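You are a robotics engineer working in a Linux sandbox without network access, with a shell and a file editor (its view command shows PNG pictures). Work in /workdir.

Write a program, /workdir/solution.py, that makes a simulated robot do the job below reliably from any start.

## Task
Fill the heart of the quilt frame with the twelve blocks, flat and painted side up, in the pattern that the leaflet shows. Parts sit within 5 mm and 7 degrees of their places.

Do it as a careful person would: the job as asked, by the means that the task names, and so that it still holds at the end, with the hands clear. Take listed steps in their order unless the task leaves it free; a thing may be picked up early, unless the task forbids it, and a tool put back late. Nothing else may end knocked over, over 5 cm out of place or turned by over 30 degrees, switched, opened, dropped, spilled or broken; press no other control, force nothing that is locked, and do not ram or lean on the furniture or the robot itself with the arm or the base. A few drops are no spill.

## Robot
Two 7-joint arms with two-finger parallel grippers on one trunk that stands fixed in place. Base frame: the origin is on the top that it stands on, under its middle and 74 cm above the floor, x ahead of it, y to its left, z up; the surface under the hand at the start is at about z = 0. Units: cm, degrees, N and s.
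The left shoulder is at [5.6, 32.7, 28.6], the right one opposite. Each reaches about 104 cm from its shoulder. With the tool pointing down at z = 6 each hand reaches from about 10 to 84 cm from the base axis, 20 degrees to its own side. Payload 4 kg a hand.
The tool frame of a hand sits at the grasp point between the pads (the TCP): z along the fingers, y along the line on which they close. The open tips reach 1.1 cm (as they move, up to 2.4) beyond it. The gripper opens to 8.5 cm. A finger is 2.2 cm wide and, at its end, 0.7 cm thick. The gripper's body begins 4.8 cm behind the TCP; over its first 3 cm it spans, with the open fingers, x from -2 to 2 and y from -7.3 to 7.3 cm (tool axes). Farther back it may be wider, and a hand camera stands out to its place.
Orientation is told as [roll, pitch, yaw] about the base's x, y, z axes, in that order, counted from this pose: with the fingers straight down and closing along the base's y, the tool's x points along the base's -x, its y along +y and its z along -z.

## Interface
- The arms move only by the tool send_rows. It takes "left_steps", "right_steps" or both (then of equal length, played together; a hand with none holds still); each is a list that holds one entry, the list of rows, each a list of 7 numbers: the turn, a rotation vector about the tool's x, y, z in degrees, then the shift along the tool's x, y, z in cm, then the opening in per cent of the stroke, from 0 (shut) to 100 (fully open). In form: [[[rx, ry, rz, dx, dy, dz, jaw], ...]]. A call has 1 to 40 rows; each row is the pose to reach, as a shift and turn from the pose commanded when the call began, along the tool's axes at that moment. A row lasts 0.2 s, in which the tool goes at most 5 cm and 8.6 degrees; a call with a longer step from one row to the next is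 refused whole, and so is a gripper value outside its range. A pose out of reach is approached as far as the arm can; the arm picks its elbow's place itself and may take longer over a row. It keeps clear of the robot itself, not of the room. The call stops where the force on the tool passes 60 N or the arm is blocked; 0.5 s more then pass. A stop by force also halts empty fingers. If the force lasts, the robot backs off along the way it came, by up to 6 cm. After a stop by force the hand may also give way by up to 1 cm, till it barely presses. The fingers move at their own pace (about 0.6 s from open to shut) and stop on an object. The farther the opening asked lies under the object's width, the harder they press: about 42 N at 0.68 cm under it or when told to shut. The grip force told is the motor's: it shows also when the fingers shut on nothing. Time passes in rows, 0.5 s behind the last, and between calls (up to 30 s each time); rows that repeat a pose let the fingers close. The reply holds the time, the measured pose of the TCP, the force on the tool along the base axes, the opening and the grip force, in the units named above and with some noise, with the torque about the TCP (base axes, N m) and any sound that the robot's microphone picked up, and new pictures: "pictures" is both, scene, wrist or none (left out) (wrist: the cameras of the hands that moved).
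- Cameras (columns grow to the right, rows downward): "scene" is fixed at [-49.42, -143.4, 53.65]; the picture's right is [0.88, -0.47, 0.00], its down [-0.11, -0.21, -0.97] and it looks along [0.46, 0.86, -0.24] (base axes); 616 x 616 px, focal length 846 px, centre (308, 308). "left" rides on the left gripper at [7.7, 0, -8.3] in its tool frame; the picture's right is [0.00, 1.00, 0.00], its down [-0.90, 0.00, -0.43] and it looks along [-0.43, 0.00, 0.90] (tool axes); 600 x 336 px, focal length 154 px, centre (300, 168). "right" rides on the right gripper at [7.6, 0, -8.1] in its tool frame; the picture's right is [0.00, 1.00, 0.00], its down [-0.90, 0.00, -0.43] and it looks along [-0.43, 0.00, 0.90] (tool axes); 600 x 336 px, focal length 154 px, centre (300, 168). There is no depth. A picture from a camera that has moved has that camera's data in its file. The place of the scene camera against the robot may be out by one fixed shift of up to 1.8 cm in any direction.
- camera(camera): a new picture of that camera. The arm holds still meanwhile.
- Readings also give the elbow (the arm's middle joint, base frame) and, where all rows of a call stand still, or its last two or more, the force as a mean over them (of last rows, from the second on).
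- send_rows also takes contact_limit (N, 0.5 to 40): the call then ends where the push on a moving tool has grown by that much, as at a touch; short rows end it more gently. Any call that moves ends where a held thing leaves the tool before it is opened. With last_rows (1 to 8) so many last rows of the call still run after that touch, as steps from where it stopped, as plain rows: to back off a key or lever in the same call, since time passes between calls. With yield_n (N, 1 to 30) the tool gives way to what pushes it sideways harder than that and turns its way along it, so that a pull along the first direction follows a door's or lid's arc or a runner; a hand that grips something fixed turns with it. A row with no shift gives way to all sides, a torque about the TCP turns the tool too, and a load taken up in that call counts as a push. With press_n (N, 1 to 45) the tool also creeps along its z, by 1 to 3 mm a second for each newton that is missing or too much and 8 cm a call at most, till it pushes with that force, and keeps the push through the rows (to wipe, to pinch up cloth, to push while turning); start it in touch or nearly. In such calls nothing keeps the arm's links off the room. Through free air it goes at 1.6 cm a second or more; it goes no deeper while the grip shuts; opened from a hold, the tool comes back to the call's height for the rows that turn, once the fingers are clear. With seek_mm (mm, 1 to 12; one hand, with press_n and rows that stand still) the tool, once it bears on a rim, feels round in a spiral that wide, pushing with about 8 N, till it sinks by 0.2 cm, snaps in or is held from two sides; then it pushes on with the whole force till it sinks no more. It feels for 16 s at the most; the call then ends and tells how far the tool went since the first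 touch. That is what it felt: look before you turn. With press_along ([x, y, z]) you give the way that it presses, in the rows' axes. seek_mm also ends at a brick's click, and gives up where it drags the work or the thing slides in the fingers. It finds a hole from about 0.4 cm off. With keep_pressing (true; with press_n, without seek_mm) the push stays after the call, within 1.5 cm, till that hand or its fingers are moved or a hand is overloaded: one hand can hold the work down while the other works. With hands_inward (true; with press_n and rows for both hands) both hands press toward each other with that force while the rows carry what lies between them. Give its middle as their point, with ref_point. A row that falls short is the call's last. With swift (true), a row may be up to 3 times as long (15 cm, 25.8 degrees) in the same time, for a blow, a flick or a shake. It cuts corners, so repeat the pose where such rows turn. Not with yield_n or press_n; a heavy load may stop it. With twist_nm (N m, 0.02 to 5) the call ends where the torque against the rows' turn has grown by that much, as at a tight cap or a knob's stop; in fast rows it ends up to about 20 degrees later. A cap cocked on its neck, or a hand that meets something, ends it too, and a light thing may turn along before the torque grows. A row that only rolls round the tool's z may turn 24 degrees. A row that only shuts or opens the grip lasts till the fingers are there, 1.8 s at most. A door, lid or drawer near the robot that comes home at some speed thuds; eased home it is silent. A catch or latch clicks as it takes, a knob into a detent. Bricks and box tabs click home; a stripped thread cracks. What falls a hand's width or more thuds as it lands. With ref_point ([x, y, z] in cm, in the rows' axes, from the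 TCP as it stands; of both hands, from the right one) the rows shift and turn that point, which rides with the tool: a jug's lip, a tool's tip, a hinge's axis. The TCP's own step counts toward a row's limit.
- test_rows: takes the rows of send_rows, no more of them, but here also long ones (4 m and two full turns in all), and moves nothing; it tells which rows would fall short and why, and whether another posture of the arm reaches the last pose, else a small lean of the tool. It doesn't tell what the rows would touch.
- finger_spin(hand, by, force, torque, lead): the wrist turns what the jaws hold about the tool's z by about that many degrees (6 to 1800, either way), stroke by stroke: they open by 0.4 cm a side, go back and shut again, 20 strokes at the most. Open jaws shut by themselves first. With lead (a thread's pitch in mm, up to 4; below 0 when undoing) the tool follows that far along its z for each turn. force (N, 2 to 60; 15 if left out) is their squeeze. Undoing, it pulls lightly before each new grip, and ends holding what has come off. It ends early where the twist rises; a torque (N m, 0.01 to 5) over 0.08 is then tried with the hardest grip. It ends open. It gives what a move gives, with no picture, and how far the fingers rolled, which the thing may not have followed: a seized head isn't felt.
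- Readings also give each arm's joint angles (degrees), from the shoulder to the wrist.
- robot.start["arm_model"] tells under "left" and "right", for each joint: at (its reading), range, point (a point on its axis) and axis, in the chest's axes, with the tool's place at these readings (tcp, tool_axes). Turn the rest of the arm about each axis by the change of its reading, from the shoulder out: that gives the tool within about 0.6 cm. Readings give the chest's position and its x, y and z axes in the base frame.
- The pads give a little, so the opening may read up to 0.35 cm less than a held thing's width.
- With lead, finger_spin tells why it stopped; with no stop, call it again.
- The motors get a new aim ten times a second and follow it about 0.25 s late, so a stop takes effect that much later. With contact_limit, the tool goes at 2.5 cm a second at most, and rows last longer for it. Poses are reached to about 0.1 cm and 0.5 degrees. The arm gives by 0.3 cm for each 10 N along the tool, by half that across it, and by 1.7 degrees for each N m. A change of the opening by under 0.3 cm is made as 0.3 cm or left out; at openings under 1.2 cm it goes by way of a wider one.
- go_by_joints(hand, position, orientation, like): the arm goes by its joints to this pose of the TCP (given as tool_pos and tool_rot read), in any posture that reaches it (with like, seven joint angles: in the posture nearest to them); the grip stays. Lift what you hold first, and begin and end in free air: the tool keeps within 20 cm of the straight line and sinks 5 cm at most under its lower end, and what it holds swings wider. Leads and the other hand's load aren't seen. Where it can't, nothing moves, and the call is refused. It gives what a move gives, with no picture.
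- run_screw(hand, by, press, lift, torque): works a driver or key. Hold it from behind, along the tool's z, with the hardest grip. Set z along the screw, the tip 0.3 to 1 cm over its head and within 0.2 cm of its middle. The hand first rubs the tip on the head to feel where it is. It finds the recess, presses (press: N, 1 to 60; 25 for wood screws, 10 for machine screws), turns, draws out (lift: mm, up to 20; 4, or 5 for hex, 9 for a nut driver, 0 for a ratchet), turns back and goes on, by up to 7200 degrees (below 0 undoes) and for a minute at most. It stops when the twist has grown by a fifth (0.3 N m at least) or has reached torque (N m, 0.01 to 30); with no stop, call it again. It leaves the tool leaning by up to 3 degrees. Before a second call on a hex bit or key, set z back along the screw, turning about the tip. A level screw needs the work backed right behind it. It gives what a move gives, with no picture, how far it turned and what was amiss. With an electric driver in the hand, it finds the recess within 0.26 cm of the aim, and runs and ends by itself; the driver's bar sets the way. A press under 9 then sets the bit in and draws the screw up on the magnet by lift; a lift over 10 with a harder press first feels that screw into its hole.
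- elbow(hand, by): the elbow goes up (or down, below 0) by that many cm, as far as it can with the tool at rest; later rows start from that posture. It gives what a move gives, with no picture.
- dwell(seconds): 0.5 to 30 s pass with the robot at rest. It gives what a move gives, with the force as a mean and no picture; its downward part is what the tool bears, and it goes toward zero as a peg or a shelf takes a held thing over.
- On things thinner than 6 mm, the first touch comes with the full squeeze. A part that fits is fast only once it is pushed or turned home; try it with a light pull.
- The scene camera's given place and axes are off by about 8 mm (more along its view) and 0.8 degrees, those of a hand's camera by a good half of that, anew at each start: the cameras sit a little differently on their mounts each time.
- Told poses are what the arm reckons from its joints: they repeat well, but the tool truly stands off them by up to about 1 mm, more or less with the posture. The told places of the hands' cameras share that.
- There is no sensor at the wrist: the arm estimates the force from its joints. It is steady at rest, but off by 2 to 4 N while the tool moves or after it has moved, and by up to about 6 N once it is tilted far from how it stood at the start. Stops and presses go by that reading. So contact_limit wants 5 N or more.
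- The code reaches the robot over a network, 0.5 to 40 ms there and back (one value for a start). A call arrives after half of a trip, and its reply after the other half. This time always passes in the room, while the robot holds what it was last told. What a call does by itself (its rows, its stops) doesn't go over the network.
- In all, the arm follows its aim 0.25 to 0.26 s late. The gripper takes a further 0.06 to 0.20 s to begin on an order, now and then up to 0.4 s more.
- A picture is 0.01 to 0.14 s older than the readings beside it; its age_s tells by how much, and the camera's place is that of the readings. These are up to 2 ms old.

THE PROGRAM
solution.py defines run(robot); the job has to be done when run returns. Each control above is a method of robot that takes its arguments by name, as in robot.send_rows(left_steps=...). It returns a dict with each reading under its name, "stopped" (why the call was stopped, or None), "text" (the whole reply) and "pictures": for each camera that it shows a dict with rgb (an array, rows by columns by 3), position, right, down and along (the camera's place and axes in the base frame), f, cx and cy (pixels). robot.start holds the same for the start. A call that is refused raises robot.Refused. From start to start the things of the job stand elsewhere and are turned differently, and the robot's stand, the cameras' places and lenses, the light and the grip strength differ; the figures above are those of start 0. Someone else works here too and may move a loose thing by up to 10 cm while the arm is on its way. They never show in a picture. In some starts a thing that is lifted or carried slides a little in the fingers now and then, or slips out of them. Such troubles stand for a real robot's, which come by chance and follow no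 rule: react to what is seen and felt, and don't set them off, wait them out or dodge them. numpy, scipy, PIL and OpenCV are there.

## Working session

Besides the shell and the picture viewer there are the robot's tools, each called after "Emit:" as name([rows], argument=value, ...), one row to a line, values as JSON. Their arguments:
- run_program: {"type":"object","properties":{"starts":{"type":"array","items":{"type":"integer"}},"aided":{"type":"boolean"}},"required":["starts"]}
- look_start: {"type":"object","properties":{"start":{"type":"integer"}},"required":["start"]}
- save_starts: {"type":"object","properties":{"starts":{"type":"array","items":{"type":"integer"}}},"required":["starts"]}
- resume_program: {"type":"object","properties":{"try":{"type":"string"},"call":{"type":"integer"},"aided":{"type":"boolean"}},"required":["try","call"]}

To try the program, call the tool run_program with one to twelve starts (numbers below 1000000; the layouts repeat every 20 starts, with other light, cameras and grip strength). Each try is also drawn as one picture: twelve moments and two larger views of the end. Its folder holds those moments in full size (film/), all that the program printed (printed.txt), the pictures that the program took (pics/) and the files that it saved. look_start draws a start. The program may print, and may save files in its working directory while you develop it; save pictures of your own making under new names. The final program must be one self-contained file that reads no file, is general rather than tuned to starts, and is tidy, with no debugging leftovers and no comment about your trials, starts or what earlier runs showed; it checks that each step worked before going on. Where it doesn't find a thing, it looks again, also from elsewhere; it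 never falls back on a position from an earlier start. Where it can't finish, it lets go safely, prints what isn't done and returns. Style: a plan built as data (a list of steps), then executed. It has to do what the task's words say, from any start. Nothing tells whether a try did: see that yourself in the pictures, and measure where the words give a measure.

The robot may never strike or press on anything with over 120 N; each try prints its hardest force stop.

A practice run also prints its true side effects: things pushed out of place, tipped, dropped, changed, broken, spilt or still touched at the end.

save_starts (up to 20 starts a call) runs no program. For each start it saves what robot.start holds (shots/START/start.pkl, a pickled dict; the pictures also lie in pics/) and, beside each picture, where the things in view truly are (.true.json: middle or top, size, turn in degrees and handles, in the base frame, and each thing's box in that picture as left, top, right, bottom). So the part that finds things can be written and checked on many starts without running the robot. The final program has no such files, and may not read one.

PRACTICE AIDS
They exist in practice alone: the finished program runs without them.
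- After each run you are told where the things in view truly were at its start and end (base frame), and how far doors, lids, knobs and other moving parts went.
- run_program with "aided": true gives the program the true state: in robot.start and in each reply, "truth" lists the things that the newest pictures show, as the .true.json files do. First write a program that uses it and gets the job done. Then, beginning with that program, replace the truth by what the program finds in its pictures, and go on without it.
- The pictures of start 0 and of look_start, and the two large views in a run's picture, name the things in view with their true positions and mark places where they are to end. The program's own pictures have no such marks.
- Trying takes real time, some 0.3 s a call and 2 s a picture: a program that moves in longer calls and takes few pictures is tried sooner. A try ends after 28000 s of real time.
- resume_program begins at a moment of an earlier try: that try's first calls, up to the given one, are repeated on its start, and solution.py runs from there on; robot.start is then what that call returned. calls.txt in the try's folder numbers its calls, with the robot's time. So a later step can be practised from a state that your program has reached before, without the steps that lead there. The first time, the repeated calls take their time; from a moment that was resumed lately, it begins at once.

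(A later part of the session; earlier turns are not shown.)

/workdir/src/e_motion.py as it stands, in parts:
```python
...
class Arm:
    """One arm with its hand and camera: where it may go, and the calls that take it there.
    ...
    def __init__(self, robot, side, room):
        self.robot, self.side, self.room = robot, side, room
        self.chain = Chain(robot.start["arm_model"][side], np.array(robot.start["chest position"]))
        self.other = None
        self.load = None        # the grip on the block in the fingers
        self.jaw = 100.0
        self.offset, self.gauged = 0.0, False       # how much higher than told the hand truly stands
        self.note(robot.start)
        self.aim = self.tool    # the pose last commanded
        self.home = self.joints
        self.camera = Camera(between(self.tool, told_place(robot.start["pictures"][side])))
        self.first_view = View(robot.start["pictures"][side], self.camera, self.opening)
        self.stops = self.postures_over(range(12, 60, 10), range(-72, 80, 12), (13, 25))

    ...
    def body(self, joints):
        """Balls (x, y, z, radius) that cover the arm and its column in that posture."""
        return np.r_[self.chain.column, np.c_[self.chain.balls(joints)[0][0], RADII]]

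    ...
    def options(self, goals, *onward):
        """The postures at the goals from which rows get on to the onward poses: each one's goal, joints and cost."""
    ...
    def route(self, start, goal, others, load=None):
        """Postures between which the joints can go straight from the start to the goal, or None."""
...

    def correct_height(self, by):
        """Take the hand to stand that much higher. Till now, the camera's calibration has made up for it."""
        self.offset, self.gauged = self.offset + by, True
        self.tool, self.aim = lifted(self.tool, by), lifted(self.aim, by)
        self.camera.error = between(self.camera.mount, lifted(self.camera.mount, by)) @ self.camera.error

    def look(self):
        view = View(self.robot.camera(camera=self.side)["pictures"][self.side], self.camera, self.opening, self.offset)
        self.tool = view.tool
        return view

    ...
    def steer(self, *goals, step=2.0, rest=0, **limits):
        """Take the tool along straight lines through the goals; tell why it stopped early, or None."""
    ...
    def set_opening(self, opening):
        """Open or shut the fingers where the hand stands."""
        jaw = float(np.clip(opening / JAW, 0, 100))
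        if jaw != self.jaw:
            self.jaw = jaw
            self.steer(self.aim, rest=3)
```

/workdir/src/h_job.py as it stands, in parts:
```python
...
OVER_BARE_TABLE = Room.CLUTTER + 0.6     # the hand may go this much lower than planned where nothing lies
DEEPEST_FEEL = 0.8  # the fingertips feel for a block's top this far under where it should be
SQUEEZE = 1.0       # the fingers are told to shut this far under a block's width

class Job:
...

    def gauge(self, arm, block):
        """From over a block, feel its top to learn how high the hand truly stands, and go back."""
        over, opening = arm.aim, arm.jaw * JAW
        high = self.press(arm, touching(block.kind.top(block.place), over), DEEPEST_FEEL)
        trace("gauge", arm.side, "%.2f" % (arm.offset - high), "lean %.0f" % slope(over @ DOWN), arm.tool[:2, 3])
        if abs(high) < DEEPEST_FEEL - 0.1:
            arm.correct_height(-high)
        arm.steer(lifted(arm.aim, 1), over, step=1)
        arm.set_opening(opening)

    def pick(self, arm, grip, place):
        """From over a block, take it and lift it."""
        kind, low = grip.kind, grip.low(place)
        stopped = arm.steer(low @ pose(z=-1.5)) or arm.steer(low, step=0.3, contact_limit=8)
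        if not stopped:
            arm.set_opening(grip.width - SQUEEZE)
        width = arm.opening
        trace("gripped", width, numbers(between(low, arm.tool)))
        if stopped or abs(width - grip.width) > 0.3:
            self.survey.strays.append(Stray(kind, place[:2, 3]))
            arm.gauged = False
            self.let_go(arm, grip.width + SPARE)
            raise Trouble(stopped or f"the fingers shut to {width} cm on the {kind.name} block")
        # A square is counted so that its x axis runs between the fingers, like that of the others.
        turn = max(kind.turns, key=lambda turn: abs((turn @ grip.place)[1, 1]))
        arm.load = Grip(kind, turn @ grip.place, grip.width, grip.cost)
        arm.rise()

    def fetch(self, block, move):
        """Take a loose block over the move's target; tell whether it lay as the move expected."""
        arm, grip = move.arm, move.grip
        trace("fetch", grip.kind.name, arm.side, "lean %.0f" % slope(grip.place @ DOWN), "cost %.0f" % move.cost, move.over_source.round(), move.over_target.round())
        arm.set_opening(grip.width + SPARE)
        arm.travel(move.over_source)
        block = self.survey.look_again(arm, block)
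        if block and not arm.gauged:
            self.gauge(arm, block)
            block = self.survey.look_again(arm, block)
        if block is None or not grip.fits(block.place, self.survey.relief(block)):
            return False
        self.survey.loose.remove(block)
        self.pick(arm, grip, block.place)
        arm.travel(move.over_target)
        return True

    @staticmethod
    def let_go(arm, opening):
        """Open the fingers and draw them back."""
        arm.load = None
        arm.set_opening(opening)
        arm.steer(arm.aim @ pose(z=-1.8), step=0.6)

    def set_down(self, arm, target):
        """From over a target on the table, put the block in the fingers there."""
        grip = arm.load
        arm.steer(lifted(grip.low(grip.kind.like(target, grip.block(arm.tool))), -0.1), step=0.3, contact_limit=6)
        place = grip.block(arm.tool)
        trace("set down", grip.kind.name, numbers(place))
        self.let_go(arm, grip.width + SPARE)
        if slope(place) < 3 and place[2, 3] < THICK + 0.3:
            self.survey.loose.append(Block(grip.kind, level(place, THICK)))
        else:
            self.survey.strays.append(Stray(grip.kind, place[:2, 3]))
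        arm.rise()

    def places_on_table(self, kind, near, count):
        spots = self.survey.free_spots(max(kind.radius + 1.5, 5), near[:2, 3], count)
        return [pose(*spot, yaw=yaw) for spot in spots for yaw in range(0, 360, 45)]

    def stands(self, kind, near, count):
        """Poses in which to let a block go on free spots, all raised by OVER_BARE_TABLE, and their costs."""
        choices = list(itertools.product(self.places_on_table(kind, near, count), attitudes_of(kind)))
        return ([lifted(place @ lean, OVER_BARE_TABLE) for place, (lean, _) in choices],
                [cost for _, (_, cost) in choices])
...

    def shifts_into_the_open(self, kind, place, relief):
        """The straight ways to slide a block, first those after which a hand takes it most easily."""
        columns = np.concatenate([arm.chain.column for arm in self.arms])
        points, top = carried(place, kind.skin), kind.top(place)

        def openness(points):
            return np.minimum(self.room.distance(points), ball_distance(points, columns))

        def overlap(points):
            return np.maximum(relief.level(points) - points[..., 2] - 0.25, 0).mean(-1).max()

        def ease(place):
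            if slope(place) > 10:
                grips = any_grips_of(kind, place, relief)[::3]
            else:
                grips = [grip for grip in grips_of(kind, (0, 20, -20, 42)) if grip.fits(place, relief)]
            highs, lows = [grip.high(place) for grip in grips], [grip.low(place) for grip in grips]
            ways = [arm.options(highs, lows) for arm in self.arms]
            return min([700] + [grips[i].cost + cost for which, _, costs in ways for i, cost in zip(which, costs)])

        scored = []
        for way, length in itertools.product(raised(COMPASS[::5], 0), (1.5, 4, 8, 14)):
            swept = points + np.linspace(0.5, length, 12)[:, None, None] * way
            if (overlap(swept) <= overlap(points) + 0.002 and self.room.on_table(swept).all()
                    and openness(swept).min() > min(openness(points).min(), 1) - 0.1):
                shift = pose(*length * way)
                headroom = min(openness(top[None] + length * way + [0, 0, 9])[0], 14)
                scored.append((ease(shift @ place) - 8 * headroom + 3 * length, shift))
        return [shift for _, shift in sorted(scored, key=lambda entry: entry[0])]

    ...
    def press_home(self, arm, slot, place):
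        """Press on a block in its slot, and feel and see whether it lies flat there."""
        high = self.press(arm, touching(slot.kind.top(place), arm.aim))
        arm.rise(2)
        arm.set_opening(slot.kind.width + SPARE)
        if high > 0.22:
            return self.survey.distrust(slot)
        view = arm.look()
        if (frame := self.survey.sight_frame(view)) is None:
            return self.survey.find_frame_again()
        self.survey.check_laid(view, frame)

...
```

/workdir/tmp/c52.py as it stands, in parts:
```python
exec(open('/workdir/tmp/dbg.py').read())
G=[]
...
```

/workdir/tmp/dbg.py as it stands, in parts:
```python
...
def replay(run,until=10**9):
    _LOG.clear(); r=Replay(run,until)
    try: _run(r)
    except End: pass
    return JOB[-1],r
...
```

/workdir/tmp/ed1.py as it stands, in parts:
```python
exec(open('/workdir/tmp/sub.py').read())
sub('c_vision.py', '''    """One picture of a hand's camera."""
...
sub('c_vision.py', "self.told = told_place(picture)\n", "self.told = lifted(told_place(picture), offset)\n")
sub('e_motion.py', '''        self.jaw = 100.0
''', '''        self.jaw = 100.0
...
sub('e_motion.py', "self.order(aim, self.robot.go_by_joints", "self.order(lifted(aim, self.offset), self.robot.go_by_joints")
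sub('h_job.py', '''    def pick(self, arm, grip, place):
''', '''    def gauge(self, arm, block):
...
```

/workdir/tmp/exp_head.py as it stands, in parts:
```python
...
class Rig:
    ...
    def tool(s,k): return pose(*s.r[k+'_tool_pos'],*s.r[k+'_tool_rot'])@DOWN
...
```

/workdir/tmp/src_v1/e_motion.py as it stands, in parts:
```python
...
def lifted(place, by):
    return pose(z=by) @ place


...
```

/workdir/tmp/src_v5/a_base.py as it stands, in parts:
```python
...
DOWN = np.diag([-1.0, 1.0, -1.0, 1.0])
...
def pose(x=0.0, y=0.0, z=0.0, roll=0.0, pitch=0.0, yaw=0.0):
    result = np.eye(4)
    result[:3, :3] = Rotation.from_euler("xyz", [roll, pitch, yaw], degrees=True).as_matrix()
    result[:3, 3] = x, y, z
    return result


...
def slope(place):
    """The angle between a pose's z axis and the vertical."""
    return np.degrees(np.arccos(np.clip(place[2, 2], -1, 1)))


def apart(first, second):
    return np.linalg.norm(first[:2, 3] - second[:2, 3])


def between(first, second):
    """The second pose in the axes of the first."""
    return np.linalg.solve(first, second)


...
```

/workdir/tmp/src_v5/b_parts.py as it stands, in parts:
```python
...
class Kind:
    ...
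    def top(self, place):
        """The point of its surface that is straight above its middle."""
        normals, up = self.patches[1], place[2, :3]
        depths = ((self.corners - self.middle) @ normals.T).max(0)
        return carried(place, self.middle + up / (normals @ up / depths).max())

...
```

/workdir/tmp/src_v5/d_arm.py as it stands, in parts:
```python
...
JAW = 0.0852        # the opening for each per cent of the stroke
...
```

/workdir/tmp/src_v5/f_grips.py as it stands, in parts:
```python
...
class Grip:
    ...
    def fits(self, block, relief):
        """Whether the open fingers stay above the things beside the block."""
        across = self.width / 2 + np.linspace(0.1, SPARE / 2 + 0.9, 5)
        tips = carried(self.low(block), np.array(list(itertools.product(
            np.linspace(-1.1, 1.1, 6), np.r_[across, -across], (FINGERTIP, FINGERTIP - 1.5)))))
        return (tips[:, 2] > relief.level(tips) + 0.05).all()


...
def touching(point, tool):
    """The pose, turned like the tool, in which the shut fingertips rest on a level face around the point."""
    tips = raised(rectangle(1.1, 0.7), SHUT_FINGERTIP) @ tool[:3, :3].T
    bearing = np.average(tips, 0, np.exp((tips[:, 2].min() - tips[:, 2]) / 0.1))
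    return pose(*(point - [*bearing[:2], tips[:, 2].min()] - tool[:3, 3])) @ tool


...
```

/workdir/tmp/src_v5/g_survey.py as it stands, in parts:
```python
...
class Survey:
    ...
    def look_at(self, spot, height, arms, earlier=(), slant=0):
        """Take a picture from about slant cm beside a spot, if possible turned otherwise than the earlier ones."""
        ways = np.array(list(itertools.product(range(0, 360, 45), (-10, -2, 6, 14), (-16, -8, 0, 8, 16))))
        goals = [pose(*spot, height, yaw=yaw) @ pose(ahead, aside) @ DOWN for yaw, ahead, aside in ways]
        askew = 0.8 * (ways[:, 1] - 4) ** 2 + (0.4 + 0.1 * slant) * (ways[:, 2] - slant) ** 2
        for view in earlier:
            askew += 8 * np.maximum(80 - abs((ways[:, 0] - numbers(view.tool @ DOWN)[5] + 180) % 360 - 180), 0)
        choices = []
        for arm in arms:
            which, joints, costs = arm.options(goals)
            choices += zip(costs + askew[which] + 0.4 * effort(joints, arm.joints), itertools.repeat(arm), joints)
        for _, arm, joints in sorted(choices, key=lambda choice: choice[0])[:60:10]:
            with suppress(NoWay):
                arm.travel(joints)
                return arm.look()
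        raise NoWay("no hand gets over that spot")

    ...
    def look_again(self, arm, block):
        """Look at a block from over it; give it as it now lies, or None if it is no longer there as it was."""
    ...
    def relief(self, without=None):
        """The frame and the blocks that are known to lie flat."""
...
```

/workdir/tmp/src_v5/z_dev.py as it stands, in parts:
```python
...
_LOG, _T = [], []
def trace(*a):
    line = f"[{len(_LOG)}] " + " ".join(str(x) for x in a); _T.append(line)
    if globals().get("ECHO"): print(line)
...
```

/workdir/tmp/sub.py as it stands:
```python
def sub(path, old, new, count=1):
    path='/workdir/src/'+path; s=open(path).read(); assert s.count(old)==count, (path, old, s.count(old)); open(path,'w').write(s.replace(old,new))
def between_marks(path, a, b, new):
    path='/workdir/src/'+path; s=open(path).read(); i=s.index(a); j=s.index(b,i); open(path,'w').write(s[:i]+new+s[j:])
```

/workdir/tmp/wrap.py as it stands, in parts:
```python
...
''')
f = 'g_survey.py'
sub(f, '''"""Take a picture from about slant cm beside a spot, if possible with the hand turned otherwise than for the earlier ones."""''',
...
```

```bash
cd /workdir && cat tmp/dbg.py; sed -n 1,200p runs/026_start50/trace.txt | grep -vE "laid|frame" | sed -n 1,70p | cut -c1-220
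```

```text
import pickle,sys,glob
src=''.join(open(f).read() for f in sorted(glob.glob('/workdir/src/[a-h]_*.py')))+open('/workdir/src/z_dev.py').read()
exec(src)
class End(BaseException): pass
class Replay:
    class Refused(Exception): pass
    def __init__(s,run,until=10**9,strict=False):
        s.start,s.log=pickle.load(open(glob.glob(f'/workdir/runs/{int(run):03d}_*/log.pkl' if isinstance(run,int) else f'/workdir/runs/{run[0]:03d}_start{run[1]}/log.pkl')[0],'rb')); s.i=0; s.until=until
    def reply(s,i):
        rep=dict(s.log[i][2]); rep['pictures']={k:{**p,'rgb':cv2.imdecode(p['rgb'],1)} for k,p in rep['pictures'].items()}; return rep
    def __getattr__(s,name):
        def call(**kw):
            if s.i>=min(len(s.log),s.until): raise End
            n,k,rep=s.log[s.i]
            if n!=name: print('DIVERGED at',s.i,n,name); raise End
            s.i+=1; _LOG.append(0)
            if isinstance(rep,str): raise s.Refused(rep)
            return s.reply(s.i-1)
        return call
JOB=[]; _init=Job.__init__
def init(s,r): _init(s,r); JOB.append(s)
Job.__init__=init
def replay(run,until=10**9):
    _LOG.clear(); r=Replay(run,until)
    try: _run(r)
    except End: pass
    return JOB[-1],r
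def draw(view,sightings=(),hidden=None,k=2,gain=1.2):
    im=cv2.convertScaleAbs(cv2.resize(view.rgb[:,:,::-1],None,fx=k,fy=k,interpolation=cv2.INTER_CUBIC),alpha=gain)
    if hidden is not None: cv2.drawContours(im,cv2.findContours(cv2.resize(hidden.astype(np.uint8),None,fx=k,fy=k,interpolation=0),cv2.RETR_LIST,cv2.CHAIN_APPROX_NONE)[0],-1,(255,128,0),1)
    for s in sightings:
        for p,m in zip(s.edges.pixels,s.edges.misses(s.place)): cv2.circle(im,tuple(np.round((p+.5)*k-.5).astype(int)),1,(0,255,0) if abs(m)<2 else (0,0,255),-1)
    return im
def grid(ims,n):
    ims=list(ims)+[np.zeros_like(ims[0])]*(-len(ims)%n); cv2.imwrite('/workdir/tmp/a.png',np.vstack([np.hstack(ims[i:i+n]) for i in range(0,len(ims),n)]))
[0] room [64.2 54.6] [array([35.2,  6. ,  0. ]), array([ 44. , -65.2,   0. ])] [ 20.4  10.  -86. ] 0
[1] POSTURE OFF [ 6.06 -0.02  5.77  0.04  0.3   0.19 -0.6 ]
[4] room [64.2 54.6] [array([34.8,  6.8,  0. ]), array([ 44. , -65.2,   0. ])] [ 20.4  10.  -86. ] 0
[6] room [64.2 54.6] [array([34.8,  6.4,  0. ]), array([ 44. , -65.2,   0. ])] [ 20.4  10.  -86. ] 0
[8] room [64.2 54.6] [array([34.8,  6. ,  0. ]), array([ 44., -66.,   0.])] [ 20.4  10.  -86. ] 0
[8] calibrated right [ 0.21 -0.09 -1.16  0.2  -0.53  0.15] [0.03 0.02 0.01 0.05 0.04 0.07] [(True, 3)] 5
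[8] calibrated right [ 0.21 -0.12 -1.15  0.18 -0.54  0.08] [0.02 0.02 0.01 0.04 0.03 0.05] [(True, 3)] 9
[8] calibrated right [ 0.21 -0.12 -1.15  0.18 -0.54  0.09] [0.02 0.02 0.01 0.04 0.03 0.05] [(True, 3)] 9
[9] POSTURE OFF [11.29 -0.3  11.88  0.4  -0.6   0.01  1.  ]
[11] room [64.2 54.6] [array([34.8,  6. ,  0. ]), array([ 43.6, -67.6,   0. ])] [ 20.54   9.7  -87.08] 0
[12] POSTURE OFF [11.29 -0.2  11.78  0.4  -0.6   0.01  1.  ]
[14] room [64.2 54.6] [array([34.8,  6.4,  0. ]), array([ 43.6, -67.6,   0. ])] [ 20.54   9.7  -87.08] 0
[15] POSTURE OFF [11.29 -0.2  11.78  0.4  -0.6   0.01  0.9 ]
[17] room [64.2 54.6] [array([34.8,  6.4,  0. ]), array([ 43.6, -67.6,   0. ])] [ 20.54   9.7  -87.08] 0
[17] calibrated left [ 0.1   0.4  -0.19 -0.49 -0.11  0.25] [0.01 0.02 0.01 0.03 0.03 0.08] [(True, 3)] 9
[17] calibrated left [ 0.1   0.38 -0.2  -0.52 -0.15  0.34] [0.01 0.02 0.01 0.03 0.03 0.07] [(True, 3)] 11
[17] calibrated left [ 0.1   0.38 -0.2  -0.52 -0.15  0.33] [0.01 0.02 0.01 0.03 0.03 0.07] [(True, 3)] 11
[17] room [64.6 54.6] [array([34.8,  6.8,  0. ]), array([ 43.6, -67.6,   0. ])] [ 20.41   9.73 -86.63] 0
[17] fetch pink long wedge right lean 0 cost 82 [  1.  21.   0. 130.   0.  29. -15.] [ 54.  34. -27. 110.  22.  41.  45.]
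[22] block pink long wedge [ 36.37 -32.5  165.66] off [-0.15  0.01  0.06] agree 0.97 73 doubt [0.02 0.01 0.14]
[25] STOPPED send_rows stopped in row 13 (right hand): the force on the tool changed by as much as was asked; the commanded pose now lies on the row's line, as far along as the tool g
[25] press 0.03
[25] gauge right -0.03 lean 0 [ 36.43 -32.29]
[28] block pink long wedge [ 36.36 -32.48 165.66] off [ 0.02 -0.02 -0.01] agree 0.96 73 doubt [0.02 0.01 0.14]
[31] gripped 3.31 [0.   0.   0.03 0.2  0.1  0.16]
[35] load [-0.07 -0.03  0.04 -0.01 -0.26 -0.27] agree 0.95 57
[39] insert right pink long wedge bite 0.60 height 0.04 miss [ 0.    0.02  0.04  0.23 -0.15  0.1 ] None
[45] press -0.09
[48] search pink long wedge [59.6  8.4]
[50] search pink long wedge [-12. -10.]
[53] search pink long wedge [ 60. -10.]
[54] POSTURE OFF [-11.56   0.24 -11.76  -0.21   0.25  -0.08  -0.24]
[56] search pink long wedge [  5.2 -36.8]
[60] search pink long wedge [59.6 23.6]
[64] search pink long wedge [ 4.  34.8]
[67] search pink long wedge [-0.4 50.4]
[67] search pink long wedge [-12.  -49.2]
[69] POSTURE OFF [46.71 -1.21 47.34  1.12  0.39 -0.01  0.44]
[70] search pink long wedge [ 29.2 -41.6]
[72] search pink long wedge [12.8 -7.2]
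[74] search pink long wedge [34.4 45.6]
[79] search pink long wedge [ 1.2 22.8]
[81] search pink long wedge [ 30.4 -15.6]
[85] search pink long wedge [21.6 25.2]
[86] POSTURE OFF [-4.41 -0.   -4.42  0.    0.1  -0.19 -0.1 ]
[87] POSTURE OFF [-8.17  0.15 -8.06 -0.12 -0.2  -0.02  0.51]
[88] search pink long wedge [-12. -30.]
[89] POSTURE OFF [-4.21  0.19 -5.21 -0.19  1.03 -0.06 -1.28]
[91] search pink long wedge [-12.   24.8]
[95] search pink long wedge [ 44.8 -30.8]
[99] search pink long wedge [18.8 38. ]
[100] POSTURE OFF [ 6.59 -0.    7.08  0.   -0.4   0.21  0.5 ]
[105] POSTURE OFF [ 2.04 -2.25  3.35  0.03 -4.35  1.03  5.64]
[105] slide left [ 1.84 49.72  1.82] [ 3.91 -2.07 -0.  ] [ 6.93 -4.    0.  ] lean 55 [-162.  -61. -124.  139.   -9.   40. -118.]
[107] press -0.06
[110] slid [ 6.71 -4.01 -0.08]
[121]    rough [  8.85  45.88   1.79   0.33   0.7  -15.33] borne 21.1 denied 0.5 edges 23.7 sunk 0.10 4001 [32.45 32.21]
[121] stray pink long wedge [ 8.82 45.9 ] None
[121] fetch pink long wedge left lean 42 cost 649 [-155.  -51. -115.  139.  -16.   44. -110.] [ -87.  -51. -142.  100. -108.    9.   74.]
[124] POSTURE OFF [ 8.89 -0.2   9.18  0.3  -0.3  -0.09  0.3 ]
[126] POSTURE OFF [ 1.61 -2.42  3.66  0.14 -3.7   1.17  5.42]
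[127] block pink long wedge [  8.9   45.98 -15.61] off [ 0.02  0.11 -0.28] agree 0.96 77 doubt [0.02 0.01 0.13]
[130] STOPPED send_rows stopped in row 12 (left hand): the force on the tool changed by as much as was asked; the commanded pose now lies on the row's line, as far along as the tool go
[130] press -0.02
[130] gauge left 0.02 lean 42 [ 9.64 45.59]
[133] block pink long wedge [  8.86  45.98 -15.57] off [-0.04 -0.    0.04] agree 0.96 76 doubt [0.02 0.01 0.14]
[136] gripped 3.31 [ 0.03  0.01  0.03 -0.06  0.1  -0.05]
[140] POSTURE OFF [ 2.82 -1.75  5.13  0.02  3.07  3.71 -5.27]
[141] set down pink long wedge [ 37.67 -28.85   1.88  -0.07   0.5  134.87]
[144] fetch pink long wedge right lean 0 cost 74 [  7.  23.   0. 127.   0.  30. -52.] [ 60.  40. -23.  97.  20.  48. -45.]
```

View /workdir/runs/026_start50/film.png

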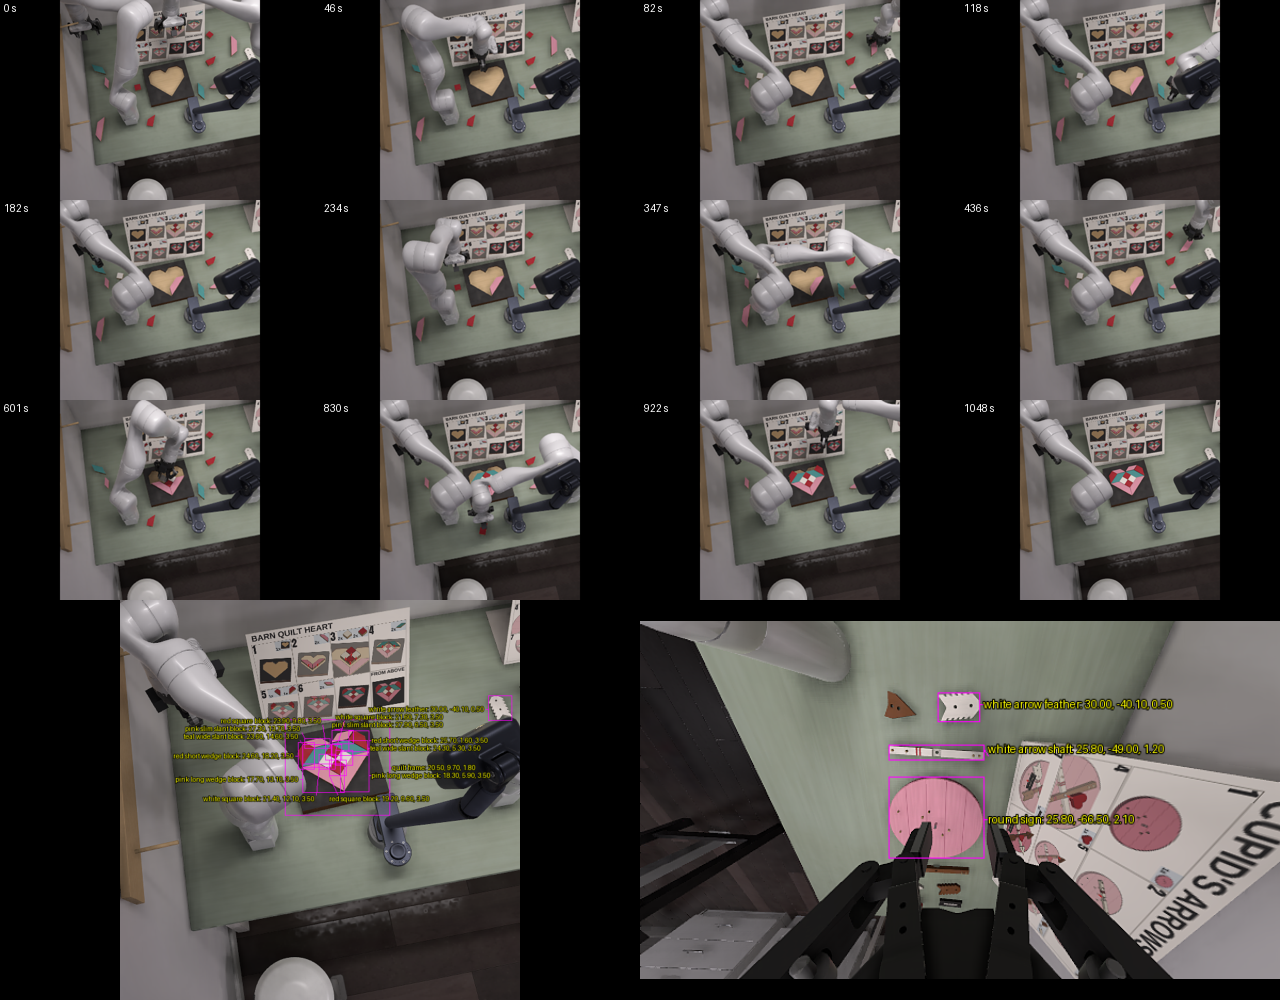

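```bash
cd /workdir && export OMP_NUM_THREADS=1 OPENBLAS_NUM_THREADS=1 && cat > tmp/s50.py <<'EOF'
exec(open('/workdir/tmp/dbg.py').read())
Arm.gauged = property(lambda self: False, lambda self, value: None)
job,r=replay((26,50),67)
print(_T[-3:])
spot=np.array([-0.4,50.4])
for height in (17,19,21):
  for aheads,asides in (((-10,-2,6,14),(-16,-8,0,8,16)),((-18,-10,-2,6,14),(-24,-16,-8,0,8,16,24))):
    ways=np.array(list(itertools.product(range(0,360,45),aheads,asides)))
    goals=[pose(*spot,height,yaw=yaw)@pose(a,b)@DOWN for yaw,a,b in ways]
    for arm in job.arms:
        which,joints,costs=arm.options(goals)
        ok=[bool(arm.route(arm.home if arm is not job.arms[0] else arm.joints,j,arm.other.body(arm.other.home))) for j in joints[np.argsort(costs)[:6]]]
        print(height,len(aheads),arm.side,len(which),[(tuple(ways[which[i]]),goals[which[i]][:2,3].round(),int(costs[i])) for i in np.argsort(costs)[:3]],ok)
EOF
python3 tmp/s50.py 2>&1 | sed 's/np.int64//g' | cut -c1-250
```

```text
['[64] search pink long wedge [ 4.  34.8]', '[67] search pink long wedge [-0.4 50.4]', '[67] search pink long wedge [-12.  -49.2]']
17 4 left 0 [] []
17 4 right 0 [] []
17 5 left 34 [(((45), (14), (-24)), array([26., 43.]), 21), (((45), (14), (-24)), array([26., 43.]), 23), (((45), (14), (-24)), array([26., 43.]), 40)] [True, True, True, True, True, True]
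17 5 right 0 [] []
19 4 left 6 [(((135), (-2), (16)), array([-10.,  38.]), 148), (((135), (-2), (16)), array([-10.,  38.]), 153), (((135), (-2), (16)), array([-10.,  38.]), 154)] [True, True, False, True, False, False]
19 4 right 0 [] []
19 5 left 102 [(((45), (14), (-24)), array([26., 43.]), 10), (((45), (14), (-24)), array([26., 43.]), 10), (((45), (14), (-24)), array([26., 43.]), 20)] [True, True, True, True, True, True]
19 5 right 0 [] []
21 4 left 23 [(((270), (14), (-8)), array([-8., 36.]), 66), (((270), (14), (-8)), array([-8., 36.]), 70), (((270), (14), (-8)), array([-8., 36.]), 74)] [True, False, False, True, False, True]
21 4 right 0 [] []
21 5 left 187 [(((45), (14), (-24)), array([26., 43.]), 3), (((45), (14), (-24)), array([26., 43.]), 10), (((45), (14), (-24)), array([26., 43.]), 11)] [True, True, True, True, True, True]
21 5 right 0 [] []
```

```bash
cd /workdir && cat > tmp/ed2.py <<'EOF'
exec(open('/workdir/tmp/sub.py').read())
sub('g_survey.py', '''        ways = np.array(list(itertools.product(range(0, 360, 45), (-10, -2, 6, 14), (-16, -8, 0, 8, 16))))
        goals = [pose(*spot, height, yaw=yaw) @ pose(ahead, aside) @ DOWN for yaw, ahead, aside in ways]
        askew = 0.8 * (ways[:, 1] - 4) ** 2 + (0.4 + 0.1 * slant) * (ways[:, 2] - slant) ** 2
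''', '''        ways = np.array([*itertools.product(range(0, 360, 45), (-10, -2, 6, 14), (-16, -8, 0, 8, 16), [0]),
                         *itertools.product(range(0, 360, 45), (2, 14), (-24, -12, 12, 24), [5])])
        goals = [pose(*spot, height, yaw=yaw) @ pose(*shift) @ DOWN for yaw, *shift in ways]
        askew = 0.8 * (ways[:, 1] - 4) ** 2 + (0.4 + 0.1 * slant) * (ways[:, 2] - slant) ** 2 + 30 * ways[:, 3]
''')
sub('e_motion.py', '''        self.offset, self.gauged = 0.0, False       # how much higher than told the hand truly stands
''', '''        self.offset = 0.0       # how much higher than told the hand truly stands, as the mean of so many feels
        self.feels = 0
''')
between_marks('e_motion.py', '    def correct_height(self, by):', '    def look(self):', '''    def learn_height(self, high):
        """Correct the hand's height by a face that it has met that much too high; give the part that remains."""
        self.feels += 1
        by = -high / self.feels
        self.offset += by
        self.tool, self.aim = lifted(self.tool, by), lifted(self.aim, by)
        # The camera's calibration has made up for that much till now.
        self.camera.error = between(self.camera.mount, lifted(self.camera.mount, by)) @ self.camera.error
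        return high + by

''')
between_marks('h_job.py', '    def gauge(self, arm, block):', '    def pick(self, arm, grip, place):', '''    def gauge(self, arm, block):
        """From over a block, feel its top and go back; tell how much too high the hand has it in this posture."""
        over, opening = arm.aim, arm.jaw * JAW
        high = self.press(arm, touching(block.kind.top(block.place), over))
        trace("gauge", arm.side, "%.2f" % (arm.offset - high), "lean %.0f" % slope(over @ DOWN), arm.tool[:2, 3])
        high = arm.learn_height(high) if abs(high) < 0.6 else 0
        arm.steer(lifted(arm.aim, 1), over, step=1)
        arm.set_opening(opening)
        return high

''')
sub('h_job.py', '''            arm.gauged = False
''', '')
sub('h_job.py', '''        block = self.survey.look_again(arm, block)
        if block and not arm.gauged:
            self.gauge(arm, block)
            block = self.survey.look_again(arm, block)
        if block is None or not grip.fits(block.place, self.survey.relief(block)):
            return False
        self.survey.loose.remove(block)
        self.pick(arm, grip, block.place)
''', '''        block = self.survey.look_again(arm, block)
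        if block is None:
            return False
        high = self.gauge(arm, block)
        block = self.survey.look_again(arm, block)
        if block is None or not grip.fits(block.place, self.survey.relief(block)):
            return False
        self.survey.loose.remove(block)
        self.pick(arm, grip, lifted(block.place, high))
''')
between_marks('h_job.py', '''    @staticmethod
    def press(arm, touch''', '    def shifts_into_the_open', '''    @staticmethod
    def press(arm, touch):
        """Lower the shut fingertips on a block; tell how much higher than expected they meet it, -inf if they don't."""
        arm.set_opening(0)
        met = (arm.steer(lifted(touch, 1.0), step=0.5, contact_limit=8)
               or arm.steer(lifted(touch, -0.8), step=0.12, contact_limit=8))
        trace("press %.2f" % (arm.tool[2, 3] - touch[2, 3]))
        return arm.tool[2, 3] - touch[2, 3] if met else -np.inf

    def slide(self, arm, touch, shift):
        """Move a block along under the fingertips, if they meet it."""
        if (high := self.press(arm, touch)) > -np.inf:
            pressing = lifted(touch, high - 0.3)
            arm.steer(pressing, step=0.15)
            for stage in np.linspace(pressing, shift @ pressing, 2 + int(apart(pressing, shift @ pressing) / 7.5))[1:]:
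                if arm.steer(stage, step=0.2, contact_limit=20):
                    break
        trace("slid", (arm.tool - touch)[:3, 3])
        arm.steer(lifted(arm.aim, 1.5), step=0.75)

''')
sub('h_job.py', "        if high > 0.22:\n", "        if not -0.6 < high < 0.25:\n")
sub('h_job.py', '''DEEPEST_FEEL = 0.8  # the fingertips feel for a block's top this far under where it should be
''', '')
EOF
python3 tmp/ed2.py && ./build.sh && python3 tmp/lint.py 2>&1 | tail -5
```

```text
unused arg edges eye
```

Emit:
run_program(starts=[52,57,50,51])

```text
start 52: the program ran to its end; ended at 818 s after 407 calls; force stops 0; side effects: none; picture: runs/027_start52/film.png
truly, at the start (base frame, cm): quilt frame middle [34.4, 6.7, 1.8], turned -86.0 degrees; pink long wedge block middle [42.0, -20.3, 0.9], turned 9.0 degrees; pink long wedge block middle [41.9, 22.9, 0.9], turned -179.0 degrees; teal wide slant block middle [34.1, 38.3, 0.9], turned 90.0 degrees; teal wide slant block middle [26.8, -18.5, 0.9], turned 21.0 degrees; red short wedge block middle [32.7, -27.5, 0.9], turned 169.0 degrees; red short wedge block middle [56.3, 47.1, 0.9], turned 17.0 degrees; pink slim slant block middle [46.0, -35.8, 0.9], turned -11.0 degrees; pink slim slant block middle [61.4, 35.2, 0.9], turned 51.0 degrees; red square block middle [11.7, 19.4, 0.9], turned 137.0 degrees; white square block middle [17.8, -31.0, 0.9], turned -81.0 degrees; white square block middle [25.1, 28.3, 0.9], turned 162.0 degrees; red square block middle [49.0, -28.9, 0.9], turned -103.0 degrees; leaflet middle [61.3, 1.9, 13.3], turned -90.0 degrees
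truly, at the end (base frame, cm): quilt frame middle [34.4, 6.7, 1.8], turned -86.0 degrees; pink long wedge block middle [32.2, 2.9, 3.5], turned -40.0 degrees; pink long wedge block middle [31.7, 10.1, 3.5], turned -131.0 degrees; teal wide slant block middle [37.6, 11.4, 3.5], turned -41.0 degrees; teal wide slant block middle [38.3, 2.2, 3.5], turned 50.0 degrees; red short wedge block middle [38.5, 15.3, 3.5], turned -40.0 degrees; red short wedge block middle [39.6, -1.3, 3.5], turned -130.0 degrees; pink slim slant block middle [41.2, 10.9, 3.5], turned 95.0 degrees; pink slim slant block middle [42.0, 3.4, 3.5], turned -86.0 degrees; red square block middle [37.8, 6.8, 3.5], turned 50.0 degrees; white square block middle [35.3, 9.0, 3.5], turned -130.0 degrees; white square block middle [35.7, 4.3, 3.5], turned 50.0 degrees; red square block middle [33.1, 6.5, 3.5], turned -40.0 degrees; white arrow shaft middle [35.8, -54.0, 1.2], turned 0.0 degrees; white arrow feather middle [40.0, -45.1, 0.5], turned 8.0 degrees; brown arrow head middle [28.9, -46.3, 0.5], turned -15.0 degrees
All twelve blocks lie in the heart.
cpu 44

start 57: the program ran to its end; ended at 846 s after 417 calls; force stops 0; side effects: none; picture: runs/027_start57/film.png
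truly, at the start (base frame, cm): quilt frame middle [33.1, 20.3, 1.8], turned -81.0 degrees; pink long wedge block middle [33.3, -8.7, 0.9], turned -177.0 degrees; pink long wedge block middle [34.9, 59.2, 0.9], turned -150.0 degrees; teal wide slant block middle [40.3, 43.9, 0.9], turned -77.0 degrees; teal wide slant block middle [42.4, -18.9, 0.9], turned 145.0 degrees; red short wedge block middle [20.7, -20.4, 0.9], turned 108.0 degrees; red short wedge block middle [26.0, 48.4, 0.9], turned -98.0 degrees; pink slim slant block middle [13.5, 12.2, 0.9], turned 117.0 degrees; red square block middle [58.6, 50.0, 0.9], turned 57.0 degrees; white square block middle [48.4, -6.1, 0.9], turned 79.0 degrees; white square block middle [16.5, 41.5, 0.9], turned -133.0 degrees; red square block middle [29.4, -20.0, 0.9], turned 23.0 degrees; leaflet middle [58.2, 20.5, 13.3], turned -90.0 degrees; white arrow feather middle [35.0, -30.1, 0.5], turned 8.0 degrees; brown arrow head middle [23.9, -31.3, 0.5], turned -15.0 degrees
truly, at the end (base frame, cm): quilt frame middle [33.1, 20.3, 1.8], turned -81.0 degrees; pink long wedge block middle [31.2, 16.4, 3.5], turned -36.0 degrees; pink long wedge block middle [30.1, 23.5, 3.5], turned -126.0 degrees; teal wide slant block middle [35.8, 25.4, 3.5], turned -36.0 degrees; teal wide slant block middle [37.2, 16.3, 3.5], turned -126.0 degrees; red short wedge block middle [36.4, 29.2, 3.5], turned -36.0 degrees; red short wedge block middle [38.9, 12.9, 3.5], turned -126.0 degrees; pink slim slant block middle [39.4, 25.0, 3.5], turned 99.0 degrees; pink slim slant block middle [40.5, 17.8, 3.5], turned -81.0 degrees; red square block middle [31.7, 20.1, 3.5], turned -36.0 degrees; white square block middle [34.4, 18.1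, 3.5], turned 144.0 degrees; white square block middle [33.7, 22.8, 3.5], turned -126.0 degrees; red square block middle [36.4, 20.8, 3.5], turned 54.0 degrees; leaflet middle [58.2, -56.5, 13.3], turned -90.0 degrees; round sign middle [30.8, -56.5, 2.1], turned -90.0 degrees; leaflet middle [58.2, 20.5, 13.3], turned -90.0 degrees
Setback: the red square block has left the fingers.
All twelve blocks lie in the heart.
cpu 82

start 50: the program ran to its end; ended at 696 s after 224 calls; force stops 0; side effects: none; picture: runs/027_start50/film.png
truly, at the start (base frame, cm): quilt frame middle [20.5, 9.7, 1.8], turned -87.0 degrees; pink long wedge block middle [36.3, -32.4, 0.9], turned 166.0 degrees; pink long wedge block middle [1.9, 49.9, 0.9], turned -16.0 degrees; teal wide slant block middle [36.1, 46.6, 0.9], turned -117.0 degrees; teal wide slant block middle [12.7, -7.3, 0.9], turned 170.0 degrees; red short wedge block middle [29.3, -17.5, 0.9], turned 106.0 degrees; red short wedge block middle [1.6, 22.7, 0.9], turned -21.0 degrees; pink slim slant block middle [14.3, -15.8, 0.9], turned 120.0 degrees; pink slim slant block middle [27.0, 43.1, 0.9], turned -11.0 degrees; red square block middle [21.2, 26.6, 0.9], turned -86.0 degrees; white square block middle [7.2, -21.8, 0.9], turned 121.0 degrees; white square block middle [29.8, 35.3, 0.9], turned 160.0 degrees; red square block middle [46.1, -20.2, 0.9], turned 38.0 degrees; leaflet middle [44.3, 6.5, 13.3], turned -90.0 degrees
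truly, at the end (base frame, cm): quilt frame middle [20.5, 9.7, 1.8], turned -87.0 degrees; pink long wedge block middle [21.9, -28.3, 0.9], turned -90.0 degrees; pink long wedge block middle [1.9, 49.9, 0.9], turned -16.0 degrees; teal wide slant block middle [36.1, 46.6, 0.9], turned -117.0 degrees; teal wide slant block middle [12.7, -7.3, 0.9], turned 170.0 degrees; red short wedge block middle [29.3, -17.5, 0.9], turned 106.0 degrees; red short wedge block middle [1.6, 22.7, 0.9], turned -21.0 degrees; pink slim slant block middle [14.3, -15.8, 0.9], turned 120.0 degrees; pink slim slant block middle [27.0, 43.1, 0.9], turned -11.0 degrees; white square block middle [7.2, -21.8, 0.9], turned 121.0 degrees; white square block middle [29.8, 35.3, 0.9], turned 160.0 degrees; red square block middle [46.1, -20.2, 0.9], turned 38.0 degrees; white arrow shaft middle [25.8, -49.0, 1.2], turned 0.0 degrees; white arrow feather middle [30.0, -40.1, 0.5], turned 8.0 degrees; round sign middle [25.8, -66.5, 2.1], turned -90.0 degrees; brown arrow head middle [18.9, -41.3, 0.5], turned -15.0 degrees
Setback: the pink long wedge block has left the fingers.
Setback: the fingers shut to 2.27 cm on the pink long wedge block.
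Setback: stopped in row 5 (right hand): the force on the tool changed by as much as was asked; the commanded pose now lies on the row's line, as far along as the tool got.
Setback: stopped in row 4 (right hand): the force on the tool changed by as much as was asked; the commanded pose now lies on the row's line, as far along as the tool got.
Setback: stopped in row 5 (right hand): the force on the tool changed by as much as was asked; the commanded pose now lies on the row's line, as far along as the tool got.
Setback: stopped in row 5 (right hand): the force on the tool changed by as much as was asked; the commanded pose now lies on the row's line, as far along as the tool got.
Setback: stopped in row 4 (right hand): the force on the tool changed by as much as was asked; the commanded pose now lies on the row's line, as far along as the tool got.
Setback: stopped in row 4 (right hand): the force on the tool changed by as much as was asked; the commanded pose now lies on the row's line, as far along as the tool got.
Setback: stopped in row 4 (right hand): the force on the tool changed by as much as was asked; the commanded pose now lies on the row's line, as far along as the tool got.
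Could not lay the right pink long wedge block: stopped in row 4 (right hand): the force on the tool changed by as much as was asked; the commanded pose now lies on the row's line, as far along as the tool got.
Not done: lay the right pink long wedge block; lay the left pink long wedge block; lay the middle red square block; lay the right white square block; lay the left white square block; lay the middle red square block; lay the right teal wide slant block; lay the left teal wide slant block; lay the right red short wedge block; lay the left red short wedge block; lay the right pink slim slant block; lay the left pink slim slant block; check the pattern.
cpu 158

start 51: the program ran to its end; ended at 775 s after 402 calls; force stops 0; side effects: none; picture: runs/027_start51/film.png
truly, at the start (base frame, cm): quilt frame middle [36.4, 4.6, 1.8], turned -89.0 degrees; pink long wedge block middle [39.0, -18.2, 0.9], turned 89.0 degrees; pink long wedge block middle [31.7, 25.6, 0.9], turned 157.0 degrees; teal wide slant block middle [45.4, 42.1, 0.9], turned -138.0 degrees; teal wide slant block middle [18.0, -6.9, 0.9], turned -164.0 degrees; red short wedge block middle [53.4, -24.7, 0.9], turned -92.0 degrees; red short wedge block middle [28.0, 39.9, 0.9], turned -85.0 degrees; pink slim slant block middle [31.8, -24.8, 0.9], turned 97.0 degrees; pink slim slant block middle [47.1, 29.2, 0.9], turned -142.0 degrees; red square block middle [19.2, 27.8, 0.9], turned 96.0 degrees; white square block middle [32.5, -38.4, 0.9], turned 139.0 degrees; white square block middle [16.9, 39.9, 0.9], turned -109.0 degrees; red square block middle [28.8, -18.0, 0.9], turned -96.0 degrees; leaflet middle [63.0, 5.8, 13.3], turned -90.0 degrees
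truly, at the end (base frame, cm): quilt frame middle [36.4, 4.6, 1.8], turned -89.0 degrees; pink long wedge block middle [33.9, 1.0, 3.5], turned -44.0 degrees; pink long wedge block middle [33.9, 8.2, 3.5], turned -134.0 degrees; teal wide slant block middle [39.8, 9.4, 3.5], turned 136.0 degrees; teal wide slant block middle [39.9, 0.0, 3.5], turned -134.0 degrees; red short wedge block middle [40.9, 13.0, 3.5], turned -44.0 degrees; red short wedge block middle [41.1, -3.6, 3.5], turned -134.0 degrees; pink slim slant block middle [43.4, 8.3, 3.5], turned 91.0 degrees; pink slim slant block middle [43.4, 1.1, 3.5], turned 91.0 degrees; red square block middle [39.8, 4.8, 3.5], turned 136.0 degrees; white square block middle [37.5, 2.4, 3.5], turned -134.0 degrees; white square block middle [37.4, 7.1, 3.5], turned -134.0 degrees; red square block middle [35.1, 4.7, 3.5], turned -44.0 degrees; white arrow shaft middle [35.8, -54.0, 1.2], turned 0.0 degrees; white arrow feather middle [40.0, -45.1, 0.5], turned 8.0 degrees; brown arrow head middle [28.9, -46.3, 0.5], turned -15.0 degrees
All twelve blocks lie in the heart.
cpu 31
```

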